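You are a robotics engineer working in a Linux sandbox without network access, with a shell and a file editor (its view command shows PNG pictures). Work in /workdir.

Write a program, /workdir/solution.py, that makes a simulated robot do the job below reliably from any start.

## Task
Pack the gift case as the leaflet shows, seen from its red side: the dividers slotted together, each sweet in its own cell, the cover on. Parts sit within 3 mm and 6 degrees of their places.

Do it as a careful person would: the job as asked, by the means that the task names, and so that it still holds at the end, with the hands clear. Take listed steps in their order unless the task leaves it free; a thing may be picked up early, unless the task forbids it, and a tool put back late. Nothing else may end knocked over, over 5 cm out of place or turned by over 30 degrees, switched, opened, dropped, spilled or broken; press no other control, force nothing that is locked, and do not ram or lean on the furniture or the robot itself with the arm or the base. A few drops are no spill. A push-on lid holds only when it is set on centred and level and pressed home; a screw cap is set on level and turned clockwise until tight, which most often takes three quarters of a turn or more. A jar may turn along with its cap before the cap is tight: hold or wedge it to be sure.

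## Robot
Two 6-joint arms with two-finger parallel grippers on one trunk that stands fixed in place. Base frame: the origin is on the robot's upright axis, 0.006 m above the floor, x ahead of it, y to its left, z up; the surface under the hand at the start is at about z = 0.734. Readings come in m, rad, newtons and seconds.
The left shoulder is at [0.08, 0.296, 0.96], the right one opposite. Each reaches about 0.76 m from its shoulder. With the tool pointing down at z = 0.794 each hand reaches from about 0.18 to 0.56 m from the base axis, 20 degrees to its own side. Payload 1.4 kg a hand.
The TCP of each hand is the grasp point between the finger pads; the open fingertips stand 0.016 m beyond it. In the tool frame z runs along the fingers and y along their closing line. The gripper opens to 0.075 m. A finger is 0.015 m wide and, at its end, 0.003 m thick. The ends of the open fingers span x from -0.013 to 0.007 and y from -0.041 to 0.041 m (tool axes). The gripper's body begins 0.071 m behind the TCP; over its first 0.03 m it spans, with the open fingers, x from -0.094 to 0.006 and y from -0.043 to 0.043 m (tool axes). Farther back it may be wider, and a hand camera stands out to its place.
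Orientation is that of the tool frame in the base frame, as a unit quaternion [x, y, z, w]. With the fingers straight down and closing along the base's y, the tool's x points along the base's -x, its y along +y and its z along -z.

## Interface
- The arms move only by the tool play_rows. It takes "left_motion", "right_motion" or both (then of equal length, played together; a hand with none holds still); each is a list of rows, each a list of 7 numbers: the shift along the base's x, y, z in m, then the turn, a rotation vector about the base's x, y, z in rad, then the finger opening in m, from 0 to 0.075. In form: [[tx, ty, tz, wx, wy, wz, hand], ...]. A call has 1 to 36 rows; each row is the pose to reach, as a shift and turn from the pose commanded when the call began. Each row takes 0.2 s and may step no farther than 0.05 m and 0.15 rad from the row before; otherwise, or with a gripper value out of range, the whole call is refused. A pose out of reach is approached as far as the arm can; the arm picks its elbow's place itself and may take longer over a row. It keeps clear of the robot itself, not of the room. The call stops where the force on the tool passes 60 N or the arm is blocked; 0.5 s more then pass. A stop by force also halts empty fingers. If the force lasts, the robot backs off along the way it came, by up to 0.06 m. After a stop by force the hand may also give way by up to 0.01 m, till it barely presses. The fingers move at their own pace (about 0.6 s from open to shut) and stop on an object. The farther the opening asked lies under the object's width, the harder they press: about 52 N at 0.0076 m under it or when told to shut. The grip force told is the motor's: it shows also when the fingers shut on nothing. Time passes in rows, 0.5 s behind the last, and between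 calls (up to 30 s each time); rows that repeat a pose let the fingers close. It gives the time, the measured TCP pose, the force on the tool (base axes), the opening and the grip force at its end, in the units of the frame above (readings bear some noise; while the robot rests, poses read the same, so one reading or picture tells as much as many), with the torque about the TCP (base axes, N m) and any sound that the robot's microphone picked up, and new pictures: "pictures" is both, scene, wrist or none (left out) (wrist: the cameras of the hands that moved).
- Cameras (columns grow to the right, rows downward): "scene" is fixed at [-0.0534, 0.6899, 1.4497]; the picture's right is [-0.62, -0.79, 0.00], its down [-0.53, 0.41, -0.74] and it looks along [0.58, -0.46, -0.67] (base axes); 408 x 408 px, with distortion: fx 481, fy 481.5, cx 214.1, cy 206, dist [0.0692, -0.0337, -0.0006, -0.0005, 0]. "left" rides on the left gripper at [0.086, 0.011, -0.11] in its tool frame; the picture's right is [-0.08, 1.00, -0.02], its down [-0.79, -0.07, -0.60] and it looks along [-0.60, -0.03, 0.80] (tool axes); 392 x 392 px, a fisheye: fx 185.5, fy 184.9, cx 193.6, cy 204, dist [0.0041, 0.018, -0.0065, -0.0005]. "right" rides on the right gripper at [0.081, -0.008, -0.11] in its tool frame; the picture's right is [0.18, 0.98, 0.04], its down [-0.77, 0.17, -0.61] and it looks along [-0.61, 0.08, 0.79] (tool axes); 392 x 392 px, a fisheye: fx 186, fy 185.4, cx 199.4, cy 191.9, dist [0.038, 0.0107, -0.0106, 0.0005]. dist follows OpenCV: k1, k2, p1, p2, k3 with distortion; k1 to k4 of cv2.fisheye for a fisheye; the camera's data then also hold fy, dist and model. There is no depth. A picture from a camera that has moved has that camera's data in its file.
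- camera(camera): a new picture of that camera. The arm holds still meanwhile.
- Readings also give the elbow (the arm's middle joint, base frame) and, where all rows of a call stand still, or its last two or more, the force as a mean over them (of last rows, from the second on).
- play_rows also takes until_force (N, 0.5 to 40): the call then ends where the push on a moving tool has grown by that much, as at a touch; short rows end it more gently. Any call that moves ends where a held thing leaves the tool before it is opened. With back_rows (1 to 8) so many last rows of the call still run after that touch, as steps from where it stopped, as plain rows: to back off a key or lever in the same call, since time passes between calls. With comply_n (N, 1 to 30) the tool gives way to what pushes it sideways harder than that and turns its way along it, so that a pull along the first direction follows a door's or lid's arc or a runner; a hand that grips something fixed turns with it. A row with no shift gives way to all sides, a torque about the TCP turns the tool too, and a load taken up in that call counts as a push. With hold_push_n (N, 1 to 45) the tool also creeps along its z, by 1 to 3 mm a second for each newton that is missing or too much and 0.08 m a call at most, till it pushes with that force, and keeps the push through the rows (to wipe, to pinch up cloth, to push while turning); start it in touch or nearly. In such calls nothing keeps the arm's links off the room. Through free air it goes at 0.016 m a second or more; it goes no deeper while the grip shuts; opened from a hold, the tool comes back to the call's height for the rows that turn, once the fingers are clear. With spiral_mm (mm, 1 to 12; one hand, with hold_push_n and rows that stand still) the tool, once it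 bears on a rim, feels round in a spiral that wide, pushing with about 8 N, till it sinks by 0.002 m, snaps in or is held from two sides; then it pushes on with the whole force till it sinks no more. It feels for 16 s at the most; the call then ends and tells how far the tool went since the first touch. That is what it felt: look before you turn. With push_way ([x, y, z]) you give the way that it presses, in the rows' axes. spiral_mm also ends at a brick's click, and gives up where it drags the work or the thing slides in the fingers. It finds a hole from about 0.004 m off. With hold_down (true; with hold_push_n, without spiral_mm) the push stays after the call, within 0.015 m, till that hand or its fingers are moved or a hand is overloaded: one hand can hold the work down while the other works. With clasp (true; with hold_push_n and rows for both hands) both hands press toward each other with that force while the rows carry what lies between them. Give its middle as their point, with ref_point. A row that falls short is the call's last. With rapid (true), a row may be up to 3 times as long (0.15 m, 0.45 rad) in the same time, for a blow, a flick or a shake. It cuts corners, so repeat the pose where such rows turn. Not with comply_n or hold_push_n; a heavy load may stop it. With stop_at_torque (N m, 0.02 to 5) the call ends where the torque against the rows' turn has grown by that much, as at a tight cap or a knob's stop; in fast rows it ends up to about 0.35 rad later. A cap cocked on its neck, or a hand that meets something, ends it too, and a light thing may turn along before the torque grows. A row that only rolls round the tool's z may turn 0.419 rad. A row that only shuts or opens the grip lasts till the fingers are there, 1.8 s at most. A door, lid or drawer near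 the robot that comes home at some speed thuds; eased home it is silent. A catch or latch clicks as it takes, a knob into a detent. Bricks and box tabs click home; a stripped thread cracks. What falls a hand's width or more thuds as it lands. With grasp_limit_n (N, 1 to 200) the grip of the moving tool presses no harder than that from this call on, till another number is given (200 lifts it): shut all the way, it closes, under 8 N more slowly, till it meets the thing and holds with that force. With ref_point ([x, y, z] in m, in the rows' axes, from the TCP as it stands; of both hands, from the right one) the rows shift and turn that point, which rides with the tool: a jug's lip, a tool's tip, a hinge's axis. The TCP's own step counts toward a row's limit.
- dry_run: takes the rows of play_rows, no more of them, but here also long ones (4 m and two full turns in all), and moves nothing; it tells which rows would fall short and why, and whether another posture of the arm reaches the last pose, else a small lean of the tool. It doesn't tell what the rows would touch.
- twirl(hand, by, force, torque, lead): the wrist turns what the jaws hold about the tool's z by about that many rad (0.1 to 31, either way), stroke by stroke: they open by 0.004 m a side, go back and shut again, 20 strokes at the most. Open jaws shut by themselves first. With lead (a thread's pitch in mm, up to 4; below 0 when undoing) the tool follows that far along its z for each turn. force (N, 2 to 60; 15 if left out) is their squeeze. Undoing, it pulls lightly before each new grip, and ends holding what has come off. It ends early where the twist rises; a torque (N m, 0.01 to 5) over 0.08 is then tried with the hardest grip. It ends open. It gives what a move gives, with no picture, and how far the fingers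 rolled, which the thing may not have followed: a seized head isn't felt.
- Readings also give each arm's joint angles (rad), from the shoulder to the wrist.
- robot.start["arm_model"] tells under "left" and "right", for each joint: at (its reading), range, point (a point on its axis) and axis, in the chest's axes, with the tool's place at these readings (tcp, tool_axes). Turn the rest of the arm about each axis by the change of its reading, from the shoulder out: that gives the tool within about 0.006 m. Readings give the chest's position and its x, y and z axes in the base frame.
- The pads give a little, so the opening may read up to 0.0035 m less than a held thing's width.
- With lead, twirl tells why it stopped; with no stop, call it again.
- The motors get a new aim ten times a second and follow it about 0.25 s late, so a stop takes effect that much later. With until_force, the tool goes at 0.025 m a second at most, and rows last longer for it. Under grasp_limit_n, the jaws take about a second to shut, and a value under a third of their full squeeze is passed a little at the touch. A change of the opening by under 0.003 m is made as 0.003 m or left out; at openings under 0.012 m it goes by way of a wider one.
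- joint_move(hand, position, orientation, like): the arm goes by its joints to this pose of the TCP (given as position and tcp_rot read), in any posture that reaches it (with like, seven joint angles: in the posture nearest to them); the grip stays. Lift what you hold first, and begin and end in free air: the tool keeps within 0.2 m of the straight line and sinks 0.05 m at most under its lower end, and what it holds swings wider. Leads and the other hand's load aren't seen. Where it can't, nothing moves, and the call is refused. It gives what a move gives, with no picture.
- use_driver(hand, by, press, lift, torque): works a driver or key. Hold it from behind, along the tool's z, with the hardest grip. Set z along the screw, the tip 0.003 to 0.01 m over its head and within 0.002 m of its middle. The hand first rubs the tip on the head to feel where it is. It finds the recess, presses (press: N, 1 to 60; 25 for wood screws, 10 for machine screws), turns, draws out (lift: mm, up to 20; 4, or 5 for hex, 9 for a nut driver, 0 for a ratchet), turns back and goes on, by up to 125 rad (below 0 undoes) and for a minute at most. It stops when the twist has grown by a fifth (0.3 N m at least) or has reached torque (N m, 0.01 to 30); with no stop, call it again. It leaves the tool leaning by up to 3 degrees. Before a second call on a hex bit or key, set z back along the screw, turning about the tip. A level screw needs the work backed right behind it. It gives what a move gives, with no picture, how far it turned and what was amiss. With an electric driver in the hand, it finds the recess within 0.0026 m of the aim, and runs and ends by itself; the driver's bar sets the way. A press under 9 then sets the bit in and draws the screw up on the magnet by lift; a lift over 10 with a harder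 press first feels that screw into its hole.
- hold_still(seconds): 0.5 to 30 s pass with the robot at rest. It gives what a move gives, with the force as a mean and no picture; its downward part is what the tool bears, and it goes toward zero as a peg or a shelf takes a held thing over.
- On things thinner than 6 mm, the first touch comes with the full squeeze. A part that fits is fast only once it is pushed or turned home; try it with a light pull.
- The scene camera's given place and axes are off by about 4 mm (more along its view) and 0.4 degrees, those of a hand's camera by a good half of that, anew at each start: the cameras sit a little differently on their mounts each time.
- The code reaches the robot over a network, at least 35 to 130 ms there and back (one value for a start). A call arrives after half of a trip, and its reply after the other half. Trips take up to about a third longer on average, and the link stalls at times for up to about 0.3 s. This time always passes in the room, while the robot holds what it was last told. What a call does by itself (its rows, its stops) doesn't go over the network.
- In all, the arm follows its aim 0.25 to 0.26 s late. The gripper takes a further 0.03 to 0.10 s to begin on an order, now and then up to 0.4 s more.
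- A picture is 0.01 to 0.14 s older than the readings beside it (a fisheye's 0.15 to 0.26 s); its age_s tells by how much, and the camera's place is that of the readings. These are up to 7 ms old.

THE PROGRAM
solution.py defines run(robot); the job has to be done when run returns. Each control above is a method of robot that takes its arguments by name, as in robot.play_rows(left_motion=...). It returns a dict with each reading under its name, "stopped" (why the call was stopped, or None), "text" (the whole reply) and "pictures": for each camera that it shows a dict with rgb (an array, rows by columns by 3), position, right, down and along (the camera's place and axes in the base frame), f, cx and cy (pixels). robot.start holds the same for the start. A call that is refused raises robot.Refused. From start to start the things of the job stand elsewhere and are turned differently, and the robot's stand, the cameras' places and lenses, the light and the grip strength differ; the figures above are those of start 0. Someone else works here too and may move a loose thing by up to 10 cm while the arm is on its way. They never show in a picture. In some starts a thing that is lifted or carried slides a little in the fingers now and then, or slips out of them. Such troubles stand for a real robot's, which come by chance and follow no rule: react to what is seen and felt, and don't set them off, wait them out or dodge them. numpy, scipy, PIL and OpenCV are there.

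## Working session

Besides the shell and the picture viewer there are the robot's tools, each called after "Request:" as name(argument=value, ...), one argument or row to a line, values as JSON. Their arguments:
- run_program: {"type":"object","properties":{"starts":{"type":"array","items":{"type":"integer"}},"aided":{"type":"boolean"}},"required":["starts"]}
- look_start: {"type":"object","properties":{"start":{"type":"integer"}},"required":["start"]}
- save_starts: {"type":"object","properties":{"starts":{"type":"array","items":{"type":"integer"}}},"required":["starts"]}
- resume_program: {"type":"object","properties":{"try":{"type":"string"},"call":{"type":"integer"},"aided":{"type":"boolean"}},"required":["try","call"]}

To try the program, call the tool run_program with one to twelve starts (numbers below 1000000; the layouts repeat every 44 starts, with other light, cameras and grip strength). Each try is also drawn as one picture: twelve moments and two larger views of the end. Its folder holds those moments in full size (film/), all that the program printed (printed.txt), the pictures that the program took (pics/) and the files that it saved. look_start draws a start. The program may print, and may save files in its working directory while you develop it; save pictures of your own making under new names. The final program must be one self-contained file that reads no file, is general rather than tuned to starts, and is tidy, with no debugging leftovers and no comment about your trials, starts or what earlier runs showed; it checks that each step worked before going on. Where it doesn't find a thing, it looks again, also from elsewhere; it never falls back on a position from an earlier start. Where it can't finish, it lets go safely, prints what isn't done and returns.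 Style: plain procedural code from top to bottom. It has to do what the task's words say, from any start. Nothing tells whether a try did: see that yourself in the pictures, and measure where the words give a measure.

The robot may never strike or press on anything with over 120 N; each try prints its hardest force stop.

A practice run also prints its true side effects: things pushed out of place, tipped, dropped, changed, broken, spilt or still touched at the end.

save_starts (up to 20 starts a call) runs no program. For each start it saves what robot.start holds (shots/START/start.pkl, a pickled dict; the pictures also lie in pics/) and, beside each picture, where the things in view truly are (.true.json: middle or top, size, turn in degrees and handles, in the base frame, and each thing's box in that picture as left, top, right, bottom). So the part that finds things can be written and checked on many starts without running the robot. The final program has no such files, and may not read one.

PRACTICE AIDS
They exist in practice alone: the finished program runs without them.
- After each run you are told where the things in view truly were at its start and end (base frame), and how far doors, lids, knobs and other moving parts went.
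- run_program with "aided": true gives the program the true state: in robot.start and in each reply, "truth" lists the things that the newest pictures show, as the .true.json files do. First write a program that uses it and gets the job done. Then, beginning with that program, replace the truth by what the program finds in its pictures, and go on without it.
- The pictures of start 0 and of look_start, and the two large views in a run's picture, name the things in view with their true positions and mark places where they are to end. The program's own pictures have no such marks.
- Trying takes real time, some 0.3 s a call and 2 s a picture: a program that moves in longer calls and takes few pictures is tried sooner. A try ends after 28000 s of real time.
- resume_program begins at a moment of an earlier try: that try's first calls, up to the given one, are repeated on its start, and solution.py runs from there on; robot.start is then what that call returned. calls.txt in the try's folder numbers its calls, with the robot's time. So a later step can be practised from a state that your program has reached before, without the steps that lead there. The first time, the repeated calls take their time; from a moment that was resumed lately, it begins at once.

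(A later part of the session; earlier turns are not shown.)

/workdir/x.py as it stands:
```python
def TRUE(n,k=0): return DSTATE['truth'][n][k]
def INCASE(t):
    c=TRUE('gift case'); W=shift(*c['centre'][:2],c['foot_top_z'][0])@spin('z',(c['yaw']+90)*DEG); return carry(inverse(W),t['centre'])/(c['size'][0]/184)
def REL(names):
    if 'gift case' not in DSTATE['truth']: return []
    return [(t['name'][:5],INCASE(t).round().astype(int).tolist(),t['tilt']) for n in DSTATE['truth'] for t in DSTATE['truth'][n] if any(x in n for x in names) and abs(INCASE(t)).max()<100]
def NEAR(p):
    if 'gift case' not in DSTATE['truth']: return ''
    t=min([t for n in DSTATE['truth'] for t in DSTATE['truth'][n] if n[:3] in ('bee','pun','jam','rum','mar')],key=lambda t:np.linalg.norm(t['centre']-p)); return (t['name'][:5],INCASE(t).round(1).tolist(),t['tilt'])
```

```bash
cd /workdir && cat build.sh && wc -l src/* x.py dbg.py && cat src/00_head* src/10_geometry* src/20_models*
```

```text
#!/bin/bash
# build.sh dev [extra files] | final
cd /workdir
if [ "$1" = final ]; then cat src/[0-9]*.py | grep -v '^ *DEBUG(' > solution.py; else shift; cat src/[0-9]*.py "$@" dbg.py > solution.py; fi
python3 -m py_compile solution.py && wc -l solution.py
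    6 src/00_head.py
  171 src/10_geometry.py
  137 src/20_models.py
  170 src/30_edges.py
  113 src/40_estimate.py
  160 src/50_motion.py
  116 src/60_search.py
  126 src/65_survey.py
  243 src/70_dividers.py
  175 src/80_sweets.py
  117 src/85_cover.py
   25 src/90_run.py
    9 x.py
   36 dbg.py
 1604 total
import cv2
import numpy as np
from scipy.optimize import linear_sum_assignment
from scipy.spatial import ConvexHull
from scipy.spatial.transform import Rotation

# ---------------------------------------------------------------- rigid motions

MM = 0.001
DEG = np.pi / 180


def turn(v):
    return Rotation.from_rotvec(np.reshape(v, (-1, 3))).as_matrix().reshape(np.shape(v) + (3,))


def turn_vector(R):
    return Rotation.from_matrix(R.reshape(-1, 3, 3)).as_rotvec().reshape(R.shape[:-1])


def pose(R=np.eye(3), p=(0, 0, 0)):
    R, p = np.asarray(R), np.asarray(p)
    T = np.zeros(np.broadcast_shapes(R.shape[:-2], p.shape[:-1]) + (4, 4))
    T[..., :3, :3], T[..., :3, 3], T[..., 3, 3] = R, p, 1
    return T


def shift(x=0.0, y=0.0, z=0.0):
    return pose(p=np.stack(np.broadcast_arrays(x, y, z), -1))


def spin(axis, angle):
    """The turn about the x, y or z axis; angle may be an array."""
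    i, j = {"x": (1, 2), "y": (2, 0), "z": (0, 1)}[axis]
    T = np.tile(np.eye(4), np.shape(angle) + (1, 1))
    T[..., i, i] = T[..., j, j] = np.cos(angle)
    T[..., j, i] = np.sin(angle)
    T[..., i, j] = -np.sin(angle)
    return T


def inverse(T):
    R = np.swapaxes(T[..., :3, :3], -1, -2)
    return pose(R, -(R @ T[..., :3, 3:])[..., 0])


def carry(T, X):
    return np.asarray(X) @ T[:3, :3].T + T[:3, 3]


def from_six(x):
    return pose(turn(x[..., 3:6]), x[..., :3])


def to_six(T):
    return np.concatenate([T[..., :3, 3], turn_vector(T[..., :3, :3])], -1)


def unit(v):
    return v / (np.linalg.norm(v, axis=-1, keepdims=True) + 1e-12)


def heading(T):
    return np.arctan2(T[1, 0], T[0, 0])


def wrap(angle, period=2 * np.pi):
    return (angle + period / 2) % period - period / 2


def pointing(yaw, pitch=0.0, lean=0.0):
    """The tool pointing down, its camera facing yaw, its fingers swung ahead by pitch and to the left by lean."""
    return spin("z", yaw) @ spin("x", lean) @ spin("y", np.pi - np.asarray(pitch))


# ---------------------------------------------------------------- cameras

def project(picture, X):
    k = picture["dist"]
    x, y, z = X[..., 0], X[..., 1], X[..., 2]
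    if picture["model"] == "fisheye":
        r = np.hypot(x, y) + 1e-12
        t = np.arctan2(r, z)
        t2 = np.minimum(t * t, 2.2)
        s = t * (1 + t2 * (k[0] + t2 * (k[1] + t2 * (k[2] + t2 * k[3])))) / r
        a, b = x * s, y * s
    else:
        x, y = x / np.maximum(z, MM), y / np.maximum(z, MM)
        r2 = np.minimum(x * x + y * y, 1)
        s = 1 + r2 * (k[0] + r2 * (k[1] + r2 * k[4]))
        a = x * s + 2 * k[2] * x * y + k[3] * (r2 + 2 * x * x)
        b = y * s + k[2] * (r2 + 2 * y * y) + 2 * k[3] * x * y
    return np.stack([picture["f"] * a + picture["cx"], picture["fy"] * b + picture["cy"]], -1)


def rays(picture, uv):
    """Unit directions, in the camera's axes, of the pixels of a hand's fisheye."""
    uv, k = np.asarray(uv, float), picture["dist"]
    a = (uv[..., 0] - picture["cx"]) / picture["f"]
    b = (uv[..., 1] - picture["cy"]) / picture["fy"]
    t = d = np.hypot(a, b) + 1e-12
    for _ in range(10):
        t2 = np.minimum(t * t, 2.2)
        t = d / (1 + t2 * (k[0] + t2 * (k[1] + t2 * (k[2] + t2 * k[3]))))
    return np.stack([a / d * np.sin(t), b / d * np.sin(t), np.cos(t)], -1)


def camera_pose(picture):
    U, _, V = np.linalg.svd(np.c_[picture["right"], picture["down"], picture["along"]])
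    return pose(U @ V, picture["position"])


def sample(image, uv, method=cv2.INTER_LINEAR):
    if uv.size == 0:
        return np.zeros(uv.shape[:-1] + image.shape[2:], image.dtype)
    grid = np.clip(uv, -9, 9999).reshape(len(uv), -1, 2).astype(np.float32)
    layers = image.reshape(image.shape[:2] + (-1,))
    values = [cv2.remap(layers[..., k], grid, None, method) for k in range(layers.shape[2])]
    return np.stack(values, -1).reshape(uv.shape[:-1] + image.shape[2:])


# ---------------------------------------------------------------- arm kinematics

def arm_links(start, hand):
    """Link lengths and joint limits, taken from the arm model."""
    model = start["arm_model"][hand]
    point, axis = np.array(model["point"]), np.array(model["axis"])
    tool = np.array(model["tool_axes"])
    wrist = point[5] + axis[5] * ((point[4] - point[5]) @ axis[5])
    upper, fore = point[3] - point[1], point[4] - point[3]
    limits = np.delete(np.array(model["range"]), 2, 0)
    return {
        "side": 1 if hand == "right" else -1,
        "root": np.r_[point[0, :2], start["chest position"][2] + point[1, 2]],
        "offset": np.linalg.norm((point[1] - point[0])[:2]),
        "upper": np.linalg.norm(upper),
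        "fore": np.linalg.norm(fore),
        "crank": model["at"][3] - np.arccos(unit(upper) @ unit(fore)),
        "wrist": np.linalg.norm(wrist - point[4]),
        "tcp": tool @ (np.array(model["tcp"]) - wrist) * [1, 0, 1],
        "low": limits[:, 0],
        "high": limits[:, 1],
    }


def tool_at(links, q):
    """Tool pose for joint angles (arrays of them too)."""
    q1, q2, q3, q4, q5, q6 = np.moveaxis(q, -1, 0)
    side = links["side"]
    angles = np.stack([q2, q2 + q3 - links["crank"], q2 + q3 + q4], -1)
    lengths = [links["upper"], links["fore"], links["wrist"]]
    return (shift(*links["root"]) @ spin("z", side * q1)
            @ shift(links["offset"] + np.sin(angles) @ lengths, 0, np.cos(angles) @ lengths)
            @ spin("y", angles[..., 2]) @ spin("x", side * (q5 - np.pi / 2)) @ spin("z", side * q6)
            @ shift(*links["tcp"]))


def joints_for(links, T):
    """Joint angles for tool poses, and the room (in m; 0.2 m to a radian) that is left to the nearest limit."""
    side = links["side"]
    wrist = T[..., :3, 3] - T[..., :3, :3] @ links["tcp"] - links["root"]
    azimuth = np.arctan2(wrist[..., 1], wrist[..., 0])
    R = spin("z", -azimuth) @ T
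    pitch = np.arctan2(R[..., 0, 2], R[..., 2, 2]) % (2 * np.pi)
    q5 = np.pi / 2 - side * np.arcsin(np.clip(R[..., 1, 2], -1, 1))
    q6 = side * np.arctan2(R[..., 1, 0], R[..., 1, 1])
    out = np.hypot(wrist[..., 0], wrist[..., 1]) - links["offset"] - links["wrist"] * np.sin(pitch)
    up = wrist[..., 2] - links["wrist"] * np.cos(pitch)
    a, b, span = links["upper"], links["fore"], np.hypot(out, up)
    bend = np.arccos(np.clip((span ** 2 - a * a - b * b) / (2 * a * b), -1, 1))
    q2 = np.arctan2(out, up) - np.arctan2(b * np.sin(bend), a + b * np.cos(bend))
    q3 = bend + links["crank"]
    q = np.stack([side * azimuth, q2, q3, pitch - q2 - q3, q5, q6], -1)
    room = 0.2 * np.minimum(q - links["low"], links["high"] - q).min(-1)
    return q, np.minimum(room, a + b - span)


# ---------------------------------------------------------------- shapes of the parts (mm, at size 1)

TABLE, WOOD, LINING, RED, GREEN, GOLD, RACK, FINGER, ANYTHING, OTHER = range(10)
BEEHIVE, PUNCH, JAM, RUM, MARZIPAN, BISCUIT, SEAL, BAND = range(10, 18)

# Looks of each material against the table (see looks_of): on level faces, on upright faces, and how much they vary.
MATERIALS = np.array([[[0.04, -0.06, -0.3], [0.04, -0.06, -0.3], [0.08, 0.14, 0.9]],
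                      [[0.18, -0.28, 0.05], [0.26, -0.5, -0.65], [0.1, 0.22, 0.3]],
                      [[0.05, -0.08, 0.0], [0.05, -0.08, 0.0], [0.07, 0.11, 0.3]],
                      [[1.0, -0.2, -0.9], [1.1, -0.3, -1.4], [0.45, 0.35, 0.3]],
                      [[-0.6, -0.28, -0.7], [-0.6, -0.45, -1.5], [0.4, 0.35, 0.3]],
                      [[0.2, -1.0, -0.1], [0.3, -1.5, -1.1], [0.15, 0.6, 0.3]],
                      [[0.27, -0.4, -0.2], [0.35, -0.6, -0.9], [0.16, 0.35, 0.3]],
                      [[0.0, 0.0, -1.0], [0.0, 0.0, -1.0], [0.3, 0.3, 0.3]],
                      [[0.08, -0.15, 0.0], [0.08, -0.15, 0.0], [0.22, 0.3, 0.7]],
                      [[0.0, 0.0, 0.0], [0.0, 0.0, 0.0], [9, 9, 9]],
                      [[0.37, -0.85, -0.4], [0.37, -0.85, -0.4], [0.11, 0.4, 0.35]],
                      [[0.53, 0.27, 0.1], [0.53, 0.27, 0.1], [0.17, 0.2, 0.45]],
                      [[1.6, 0.3, -0.95], [1.6, 0.3, -0.95], [0.6, 0.5, 0.35]],
                      [[0.37, -0.4, -1.3], [0.37, -0.4, -1.3], [0.13, 0.3, 0.3]],
                      [[-0.22, -0.55, -0.1], [-0.22, -0.55, -0.1], [0.1, 0.28, 0.45]],
                      [[0.08, -0.12, 0.3], [0.08, -0.12, 0.3], [0.2, 0.2, 0.3]],
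                      [[0.17, -1.2, -0.65], [0.17, -1.2, -0.65], [0.1, 0.6, 0.3]],
                      [[0.13, -0.6, -0.2], [0.13, -0.6, -0.2], [0.12, 0.5, 0.5]]])

CASE_INNER, CASE_OUTER, CASE_FLOOR, CASE_STEP, CASE_TOP = 82.9, 92.0, 5.8, 18.3, 27.1
CELL = 56.2
DIVIDER_LENGTH = {GREEN: 169.5, GOLD: 164.0}
DIVIDER_HEIGHT, DIVIDER_THICKNESS, NOTCH = 20.2, 3.0, 4.0
TRAY_FLOOR, SWEET_RADIUS, SWEET_HEIGHT = 4.0, 17.9, 30.0
COVER_PLATE, COVER_TOP, KNOB = 27.3, 47.3, 13.0
RACK_SIZE, RACK_SLOTS, RACK_SEAT = (112.5, 201.0, 12.0), (-45.2, -15.1, 15.1, 45.2), 6.0


def box(x, y, z):
    return np.array([[a, b, c] for a in x for b in y for c in z], float)


def lathe(profile, sides=16):
    """Corners of the round solid with this profile of radii and heights."""
    angles = np.arange(sides) * 2 * np.pi / sides
    return np.array([[r * np.cos(a), r * np.sin(a), z] for r, z in profile for a in angles])


def make_model(solids, spacing=4.0, around=TABLE):
    """Bounding planes and edge points of convex solids, each given as its corners and its material."""
    planes, points, tangents = [], [], []
    for corners, material in solids:
        sides = np.unique(ConvexHull(corners).equations.round(5), axis=0)
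        planes.append(sides * [1, 1, 1, MM])
        touches = (np.abs(corners @ sides[:, :3].T + sides[:, 3]) < 0.01).astype(int)
        for i, j in zip(*np.nonzero(np.triu(touches @ touches.T >= 2, 1))):
            edge = corners[j] - corners[i]
            count = int(np.linalg.norm(edge) / spacing) + 1 if material not in (ANYTHING, OTHER) else 0
            points.append(corners[i] + (np.arange(count)[:, None] + 0.5) / max(count, 1) * edge)
            tangents.append(np.tile(unit(edge), (count, 1)))
    most = max(map(len, planes))
    points, first = np.unique(np.concatenate(points).round(3), axis=0, return_index=True)
    return {"planes": np.array([np.resize(p, (most, 4)) for p in planes]),
            "materials": np.array([material for _, material in solids]), "around": around,
            "points": points * MM, "tangents": np.concatenate(tangents)[first]}


def placed(solids, T):
    """The solids moved by a pose whose shift is in mm."""
    return [(carry(T, corners), material) for corners, material in solids]


def mitred_walls(profile, materials):
    wall = np.array([[-r, s * r, z] for r, z in profile for s in (1, -1)], float)
    return [(carry(spin("z", k * np.pi / 2), wall), material) for k, material in enumerate(materials)]


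def case_solids():
    """The case and the corner blocks that hold it: the origin is on the table, x points away from the red side."""
    rim = [(CASE_INNER, 3), (CASE_INNER, CASE_TOP), (86.6, CASE_TOP), (88, 25.1), (88, 3)]
    step = [(r, z) for r in (88, CASE_OUTER) for z in (CASE_FLOOR, CASE_STEP)]
    foot = [(r, z) for r in (88, CASE_OUTER) for z in (0, CASE_FLOOR)]
    solids = mitred_walls(rim, [WOOD] * 4) + mitred_walls(step, [RED] + [WOOD] * 3) + mitred_walls(foot, [WOOD] * 4)
    solids.append((box((-CASE_INNER, CASE_INNER), (-CASE_INNER, CASE_INNER), (0, CASE_FLOOR)), LINING))
    block = [(box((64, 106), (92, 106), (0, 10)), OTHER), (box((92, 106), (64, 106), (0, 10)), OTHER)]
    return solids + [solid for k in range(4) for solid in placed(block, spin("z", k * np.pi / 2))]


def divider_solids(material):
    """A divider along x, its origin in the middle of its lower edge; green is notched above, gold below."""
    end, half, thick = DIVIDER_LENGTH[material] / 2, DIVIDER_HEIGHT / 2, (-DIVIDER_THICKNESS / 2, DIVIDER_THICKNESS / 2)
    whole, notched = ((0, half), (half, 2 * half)) if material == GREEN else ((half, 2 * half), (0, half))
    near, far = (CELL - NOTCH) / 2, (CELL + NOTCH) / 2
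    pieces = [box(x, thick, notched) for x in ((-end, -far), (-near, near), (far, end))]
    return [(corners, material) for corners in pieces + [box((-end, end), thick, whole)]]


def slot_pose(slot):
    return shift(RACK_SLOTS[slot], 0, RACK_SEAT) @ spin("z", np.pi / 2)


def rack_solids():
    x, y, z = RACK_SIZE
    return [(box((-x / 2, x / 2), (-y / 2, y / 2), (0, z)), RACK)]


def sweet_solids(kind):
    """The part of a sweet that tells its kind, and its cup or base."""
    arc = np.radians([-22, 0, 20, 40, 60, 80])
    cup = ([(14.5, 0), (17, 11)], ANYTHING)
    parts = {BEEHIVE: [([(16.3, 0), (17.2, 7), (14.5, 15), (10, 23), (3.5, 29.5)], BEEHIVE)],
             PUNCH: [([(15.6, 6), (15.6, 22), (13.6, 24)], PUNCH), cup],
             JAM: [([(9.15, 5), (9.15, 21.65)], JAM), ([(16.2, 18.6), (16.2, 21.6)], BISCUIT), ([(16.15, 0), (16.15, 18.6)], OTHER)],
             RUM: [(zip(13.5 * np.cos(arc), 14.7 + 14.4 * np.sin(arc)), RUM), cup],
             MARZIPAN: [(zip(16.2 * np.cos(arc), 15.2 + 12.9 * np.sin(arc)), MARZIPAN), cup]}[kind]
    return [(lathe(profile), material) for profile, material in parts]


def cover_solids():
    """All that shows of the clear cover is the gold seal on its knob, and from outside the gold band round its top."""
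    band = [(r, z) for r in (91.5, 92.1) for z in (COVER_PLATE - 6, COVER_PLATE + 0.05)]
    body, seal = box((-91.5, 91.5), (-91.5, 91.5), (0, COVER_PLATE)), lathe([(KNOB, COVER_TOP - 0.5), (KNOB, COVER_TOP)], 24)
    return mitred_walls(band, [BAND] * 4) + [(body, ANYTHING), (seal, SEAL)]


def fingertip_solids(opening):
    """The ends of both fingers in tool axes; the opening is in mm."""
    tip = np.r_[box((6, -4.4), (0, 2.65), [15]), box((6, -30), (0, 7.5), [-12])] + [0, opening / 2, 0]
    return [(tip * [1, s, 1], FINGER) for s in (1, -1)] + [(box((-40, 7), (-50, 50), (-14, -11.5)), OTHER)]


def hand_solids(opening):
    """Corners of the fingers and the gripper's body in tool axes (m)."""
    tip = [[6, 0, 16], [6, 3, 16], [-7, 0, 16], [-7, 3, 16]]
    waist = [[6, 1.5, -15], [6, 8, -15], [-36, 1.5, -15], [-36, 8, -15]]
    root = [[6, 4, -69], [6, 24, -49], [6, 24, -69], [-60, 3, -39], [-60, 18, -39], [-60, 4, -69], [-60, 24, -69]]
    finger = [np.array(tip + waist), np.array(waist + root), box((-95, -60), (4, 24), (-69, -48))]
    solids = [(part * MM + [0, opening / 2, 0]) * [1, s, 1] for part in finger for s in (1, -1)]
    return solids + [box((-95, 6), (-50, 50), (-90, -63)) * MM, box((-75, -14), (-33, 33), (-190, -90)) * MM]
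```

```bash
cd /workdir && cat src/30_edges* src/40_estimate*
```

```text
# ---------------------------------------------------------------- fitting shapes to the edges in a picture

def prepare(picture, mount=None, opening=0.075):
    """Adds hue, brightness and a mask of the pixels that neither the lens rim nor the hand takes up."""
    view = dict(picture, image=picture["rgb"].astype(np.float32))
    height, width = view["image"].shape[:2]
    hidden = np.zeros((height, width), np.uint8)
    hidden[[0, -1]] = hidden[:, [0, -1]] = 1
    if mount is not None:
        v, u = np.mgrid[:height, :width]
        hidden[np.hypot(u - view["cx"], v - view["cy"]) > LENS_RIM * view["f"]] = 1
        for corners in hand_solids(opening):
            paint(hidden, view, carry(inverse(mount), corners))
    view["free"] = (cv2.dilate(hidden, cv2.getStructuringElement(cv2.MORPH_ELLIPSE, (7, 7))) == 0).astype(np.float32)
    looks = looks_of(cv2.GaussianBlur(view["image"], (0, 0), 0.7))
    plain = looks[(view["free"] > 0) & (looks[..., 2] > 3.7) & (looks[..., 2] < 5.45) & (np.abs(looks[..., :2]).max(2) < 0.45)]
    grey = np.median(plain, 0) if len(plain) else np.array([0, 0, 4.8])
    for reach in (0.12, 0.07, 0.05):
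        near = plain[np.linalg.norm((plain - grey)[:, :2], axis=1) < reach]
        grey = np.median(near, 0) if len(near) else grey
    view["looks"], view["grey"] = (looks - grey).astype(np.float32), grey
    return view


def looks_of(colour):
    """Colours as log(red / green), log(blue / green) and log brightness."""
    return np.log(np.maximum(colour, 0) + 8) @ np.array([[1, 0, 1 / 3], [-1, -1, 1 / 3], [0, 1, 1 / 3]], np.float32)


LENS_RIM = 1.14


def paint(mask, view, corners):
    """Fills the outline of a convex solid, given by its corners in the camera's axes."""
    share = np.linspace(0, 0.5, 4)[:, None, None, None]
    points = (corners[:, None] * (1 - share) + corners[None] * share).reshape(-1, 3)
    outline = cv2.convexHull(project(view, points).astype(np.float32))
    cv2.fillConvexPoly(mask, outline.round().astype(np.int32), 1)


def cast(model, origin, directions):
    """For each ray: how far along it the model is hit, and on what (twice the material, plus 1 if upright)."""
    planes = model["planes"]
    depth = -(planes[..., :3] @ origin + planes[..., 3])
    slope = (directions @ planes[..., :3].reshape(-1, 3).T).reshape(len(directions), *depth.shape) + 1e-15
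    t = depth / slope
    entering = np.where(slope < 0, t, -np.inf)
    enter, leave = entering.max(2), np.where(slope > 0, t, np.inf).min(2)
    enter = np.where((enter < leave) & (enter > 0), enter, np.inf)
    ray, which = np.arange(len(directions)), enter.argmin(1)
    hit = np.isfinite(enter[ray, which])
    upright = planes[which, entering[ray, which].argmax(1), 2] < 0.5
    return enter[ray, which], np.where(hit, 2 * model["materials"][which] + upright, 2 * model["around"])


def visible_edges(view, model, T, apart=1.5):
    """The edge points of a model, at pose T in the camera's axes, that show, with the looks of their two sides."""
    eye = inverse(T)[:3, 3]
    X, tangents = model["points"], model["tangents"]
    keep = sample(view["free"], project(view, carry(T, X))) > 0.99
    keep[keep] = cast(model, eye, X[keep] - eye)[0] > 0.9995
    X, tangents = X[keep], tangents[keep]
    sight = X - eye
    pixel = unit(np.cross(sight, tangents)) * np.linalg.norm(sight, axis=1, keepdims=True) / view["f"]
    faces = np.array([cast(model, eye, sight + k * pixel)[1] for k in (-apart, -0.05, 0.05, apart)])
    same = (np.diff(MATERIALS[np.divmod(faces, 2)], axis=0) == 0).all(2)
    uv = project(view, carry(T, X))
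    along = unit(project(view, carry(T, X + 0.1 * MM * tangents)) - uv)
    normal = along[:, ::-1] * [-1, 1]
    normal *= np.sign(((project(view, carry(T, X + pixel)) - uv) * normal).sum(1, keepdims=True))
    thin = (faces[1:3] // 2 == BAND).any(0) & (faces[[0, 3]] // 2 != BAND).all(0)
    edges = {"points": X, "normal": normal, "thin": thin, "alone": thin | same[0] & same[2], "sides": faces[[0, 3]].T}
    return chosen(edges, ~same[1] & (faces // 2 != OTHER).all(0))


def chosen(edges, keep):
    return {key: value[keep] for key, value in edges.items()}


def profiles(image, uv, normal, offsets):
    along = normal[:, None, ::-1] * [-1, 1]
    line = uv[:, None] + offsets[:, None] * normal[:, None]
    return sum(sample(image, line + k * along, cv2.INTER_CUBIC) for k in (-1.5, -0.5, 0.5, 1.5)) / 4


def edge_candidates(view, edges, T, reach, most):
    """The colour steps (for thin edges, yellow lines) along each normal: their offsets in pixels and how well they suit."""
    uv, normal = project(view, carry(T, edges["points"])), edges["normal"]
    offsets = np.arange(-reach - 2, reach + 2.1, 0.5)
    colour = profiles(view["image"], uv, normal, offsets)
    step = np.linalg.norm(colour[:, 4:-2] - colour[:, 2:-4] + (colour[:, 5:-1] - colour[:, 1:-5]) / 2, axis=2) / 2
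    seen, thin = looks_of(colour) - view["grey"], edges["thin"][:, None]
    step = np.where(thin, (seen[:, :-6, 1] + seen[:, 6:, 1]) / 2 - seen[:, 3:-3, 1], step)
    a, b, c = step[:, :-2], step[:, 1:-1], step[:, 2:]
    place = offsets[4:-4] + 0.5 * np.clip(0.5 * (a - c) / np.minimum(a - 2 * b + c, -1e-9), -1, 1)
    strength = np.where((b >= a) & (b > c) & (b > 0), b, 0) / np.where(thin, 0.04, 2 + 0.07 * colour[:, 4:-4].mean(2))
    before, after = seen[:, 1:-7], seen[:, 7:-1]
    looks, spread = MATERIALS[np.divmod(edges["sides"], 2)], MATERIALS[edges["sides"] // 2, 2]
    change = (looks[:, 1] - looks[:, 0])[:, None]
    weight = change / np.array([0.1, 0.15, 0.3]) ** 2 * (spread.sum(1) < 1.1)[:, None]
    rise = ((after - before) * weight).sum(2) / ((change * weight).sum(2) + 0.5)
    odd = sum((((side - looks[:, None, k]) / spread[:, None, k])[..., :2] ** 2).sum(2)
              for k, side in enumerate((before, after)))
    free = sample(view["free"], uv[:, None] + place[..., None] * normal[:, None])
    merit = strength ** 2 / (1 + strength ** 2) * np.clip(thin + rise / 0.5, 0, 1) / (1 + (odd / 6) ** 2) * free
    best = np.argsort(-merit, axis=1)[:, :most]
    return np.take_along_axis(place, best, 1), np.take_along_axis(merit, best, 1)


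def edge_slopes(view, edges, T):
    """How far each edge moves along its normal, in pixels, per shift and turn of the model."""
    P = carry(T, edges["points"])
    uv = project(view, P)
    slope = np.stack([((project(view, P + 1e-5 * T[:3, k]) - uv) * edges["normal"]).sum(1) for k in range(3)], 1) / 1e-5
    return np.c_[slope, np.cross(edges["points"], slope)]


def settle(x, J, place, merit, stiffness, prior, widths):
    """Draws each of many trial motions x toward the edge candidates near it; gives them with their scores."""
    outer = (J[:, :, None] * J[:, None, :]).reshape(len(J), -1)
    place, merit = place.astype(np.float32), merit.astype(np.float32)
    for width in widths:
        miss = place - (x @ J.T).astype(np.float32)[:, :, None]
        near = merit * np.exp(-0.5 * (miss / width) ** 2)
        total = near.sum(2)
        gain = EDGE_WEIGHT / (total + 0.3) / (0.5 * width) ** 2
        information = ((gain * total) @ outer).reshape(len(x), len(prior), len(prior))
        pull = (gain * (near * miss).sum(2)) @ J + (prior - x) @ stiffness
        x = x + np.linalg.solve(information + stiffness, pull[..., None])[..., 0]
    score = 4 * EDGE_WEIGHT * near.max(2).sum(1) - 0.5 * (((x - prior) @ stiffness) * (x - prior)).sum(1)
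    return x, score, information, near.max(2)


EDGE_WEIGHT = 0.1


def leeway(shift_by, turn_by, about=(0, 0, 0)):
    """The weight for a pose that may be off by so much shift, and so much turn about the given point."""
    A = np.eye(6)
    A[:3, 3:] = np.cross(np.eye(3), about).T
    A /= np.r_[np.ones(3) * shift_by, np.ones(3) * turn_by][:, None]
    return A.T @ A


def fit_pose(view, model, expected, stiffness):
    """The model's pose in the camera's axes, how well it is fixed, and the share of its edges that were found."""
    random, T, reach = np.random.default_rng(0), expected, None
    for stage in range(4):
        edges = visible_edges(view, model, T)
        count = len(edges["points"])
        edges = chosen(edges, edges["alone"] if stage == 3 else random.permutation(count)[:200])
        if len(edges["points"]) < 8:
            return {"pose": T, "information": np.zeros((6, 6)), "share": 0.0}
        J, prior = edge_slopes(view, edges, T), to_six(inverse(T) @ expected)
        if stage == 0:
            reach = np.clip(np.ceil(2.5 * np.sqrt((J * np.linalg.solve(stiffness, J.T).T).sum(1).mean())), 6, 36)
        else:
            reach = (0, 10, 7, 2)[stage]
        place, merit = edge_candidates(view, edges, T, reach, 4 if stage < 3 else 2)
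        x, hops = np.zeros((1, 6)), ((reach / 2, 4), (4, 3), (2.5,), ())[stage]
        for hop in hops:
            root = np.linalg.cholesky(np.linalg.inv(stiffness + 6 * J.T @ J / len(J) / hop ** 2))
            x = np.r_[x, x[random.integers(len(x), size=60)] + random.normal(size=(60, 6)) @ root.T]
            x, score, _, _ = settle(x, J, place, merit, stiffness, prior, np.geomspace(max(hop / 2.5, 1), 0.8, 6))
            x = x[np.argsort(-score)[:3]]
        x, _, information, near = settle(x[:1], J, place, merit, stiffness, prior, [0.8] * 3 + [0.6] * 3)
        T = T @ from_six(x[0])
    return {"pose": T, "information": information[0], "share": np.mean(near[0] > 0.2), "edges": edges, "near": near[0]}


# ---------------------------------------------------------------- one Kalman filter for the arms' errors and the things' places

# Each arm has 18 entries: the misplacement of its base, its joints' offsets, and their passing play and flex.
# Each thing has 4: x, y, height over the table and heading. "item" is the sweet or cover that is being worked on.
HANDS = ("left", "right")
SLOT = {"left": 0, "right": 18, "size": 36, "table": 37, "case": 38, "rack": 42, "item": 46}
BACKLASH = np.array([0.125, 0, 0, 0, 0.05, 0]) * DEG
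SLACK = np.array([0.08, 0.08, 0.12, 0.2, 0.12, 0.12]) * DEG
WORKPLACE = shift(0.5, 0, 0.734)


def begin(robot):
    """The record of all that is known about the robot and the job."""
    start = robot.start
    arm_spread = np.r_[np.array([7, 7, 5]) * MM, np.array([0.4, 0.5, 0.3, 0.4, 0.5, 0.5, 2, 1.5, 3]) * DEG, SLACK]
    job = {"robot": robot, "state": np.zeros(50), "doubt": np.diag(np.r_[arm_spread, arm_spread, 0.05, 0.01, np.zeros(12)] ** 2)}
    job["state"][[SLOT["size"], SLOT["table"]]] = 1, WORKPLACE[2, 3]
    for hand in HANDS:
        links, tool = arm_links(start, hand), read_pose(start, hand)
        job[hand] = {"links": links, "aim": tool, "synced": True, "joints": joints_for(links, tool)[0],
                     "opening": 0.075, "width": start[hand + "_grip_width"], "load": [],
                     "mount": inverse(tool) @ camera_pose(start["pictures"][hand])}
    return job


def read_pose(reply, hand):
    return pose(Rotation.from_quat(reply[hand + "_tcp_rot"]).as_matrix(), reply[hand + "_position"])


def note_readings(job, reply):
    """Takes in new readings; the farther an arm has moved, the less is known of its play and flex."""
    for hand in HANDS:
        arm, k = job[hand], SLOT[hand] + 12 + np.arange(6)
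        joints = joints_for(arm["links"], read_pose(reply, hand))[0]
        moved = joints - arm["joints"]
        arm["joints"], arm["width"] = joints, reply[hand + "_grip_width"]
        kept = np.exp(-np.linalg.norm(moved) / 0.8 - np.abs(moved) / (0.3 * DEG) * (BACKLASH > 0))
        play = np.clip(job["state"][k] - moved, np.minimum(-BACKLASH, kept * job["state"][k]), np.maximum(BACKLASH, kept * job["state"][k]))
        job["state"][k] = np.where(BACKLASH > 0, play, kept * job["state"][k])
        job["doubt"][k] *= kept[:, None]
        job["doubt"][:, k] *= kept
        job["doubt"][k, k] += (1 - kept ** 2) * SLACK ** 2


def suppose(job, thing, place, spread):
    """Forgets where a thing was, and starts anew from a rough place."""
    k = SLOT[thing] + np.arange(4)
    job["state"][k] = place
    job["doubt"][k] = job["doubt"][:, k] = 0
    job["doubt"][k, k] = np.square(spread)


def place_of(job, thing):
    return job["state"][SLOT[thing]:SLOT[thing] + 4].copy()


def mm(job):
    """The length in m of one mm of the shapes."""
    return job["state"][SLOT["size"]] * MM


def thing_pose(job, thing, state=None):
    state = job["state"] if state is None else state
    x, y, z, yaw = state.T[SLOT[thing]:SLOT[thing] + 4]
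    return shift(x, y, z + state.T[SLOT["table"]]) @ spin("z", yaw)


def on(job, thing, T):
    """A pose given in a thing's own axes and mm, in the base frame."""
    return thing_pose(job, thing) @ pose(T[..., :3, :3], T[..., :3, 3] * mm(job))


def arm_errors(state, hand):
    own = state[..., SLOT[hand]:SLOT[hand] + 18]
    return WORKPLACE @ from_six(own) @ inverse(WORKPLACE), own[..., 6:12] + own[..., 12:]


def tool_pose(job, hand, joints=None, state=None):
    """Where the tool truly is at these joint readings."""
    base, offsets = arm_errors(job["state"] if state is None else state, hand)
    return base @ tool_at(job[hand]["links"], (job[hand]["joints"] if joints is None else joints) + offsets)


def joints_at(job, hand, T):
    """The joint readings at which the tool truly has this pose, and the room left there."""
    links = job[hand]["links"]
    base, offsets = arm_errors(job["state"], hand)
    q, room = joints_for(links, inverse(base) @ T)
    q = q - offsets
    return q, np.minimum(room, 0.2 * np.minimum(q - links["low"], links["high"] - q).min(-1))


def eye_pose(job, view, state=None):
    return tool_pose(job, view["hand"], view["joints"], state) @ job[view["hand"]]["mount"]


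def locate(job, view, thing, model, least=0.35):
    """Fits a thing's model to the newest view and, if it is found there, corrects the estimates."""
    states = job["state"] + 1e-5 * np.eye(len(job["state"]) + 1, len(job["state"]), -1)
    seen = inverse(eye_pose(job, view, states)) @ thing_pose(job, thing, states)
    seen[:, :3, 3] /= states[:, [SLOT["size"]]]
    H = to_six(inverse(seen[0]) @ seen[1:]).T / 1e-5
    stiffness = np.linalg.inv(H @ job["doubt"] @ H.T + np.linalg.inv(leeway(0.25 * MM, 0.1 * DEG)))
    fit = fit_pose(view, model, seen[0], stiffness)
    DEBUG(job, view, fit, seen[0], thing)
    if fit["share"] >= least:
        gain = job["doubt"] @ H.T @ stiffness
        learnt = np.linalg.inv(stiffness) - np.linalg.inv(stiffness + fit["information"])
        job["state"] += gain @ to_six(inverse(seen[0]) @ fit["pose"])
        job["doubt"] -= gain @ (learnt + learnt.T) / 2 @ gain.T
    return fit["share"] >= least
```

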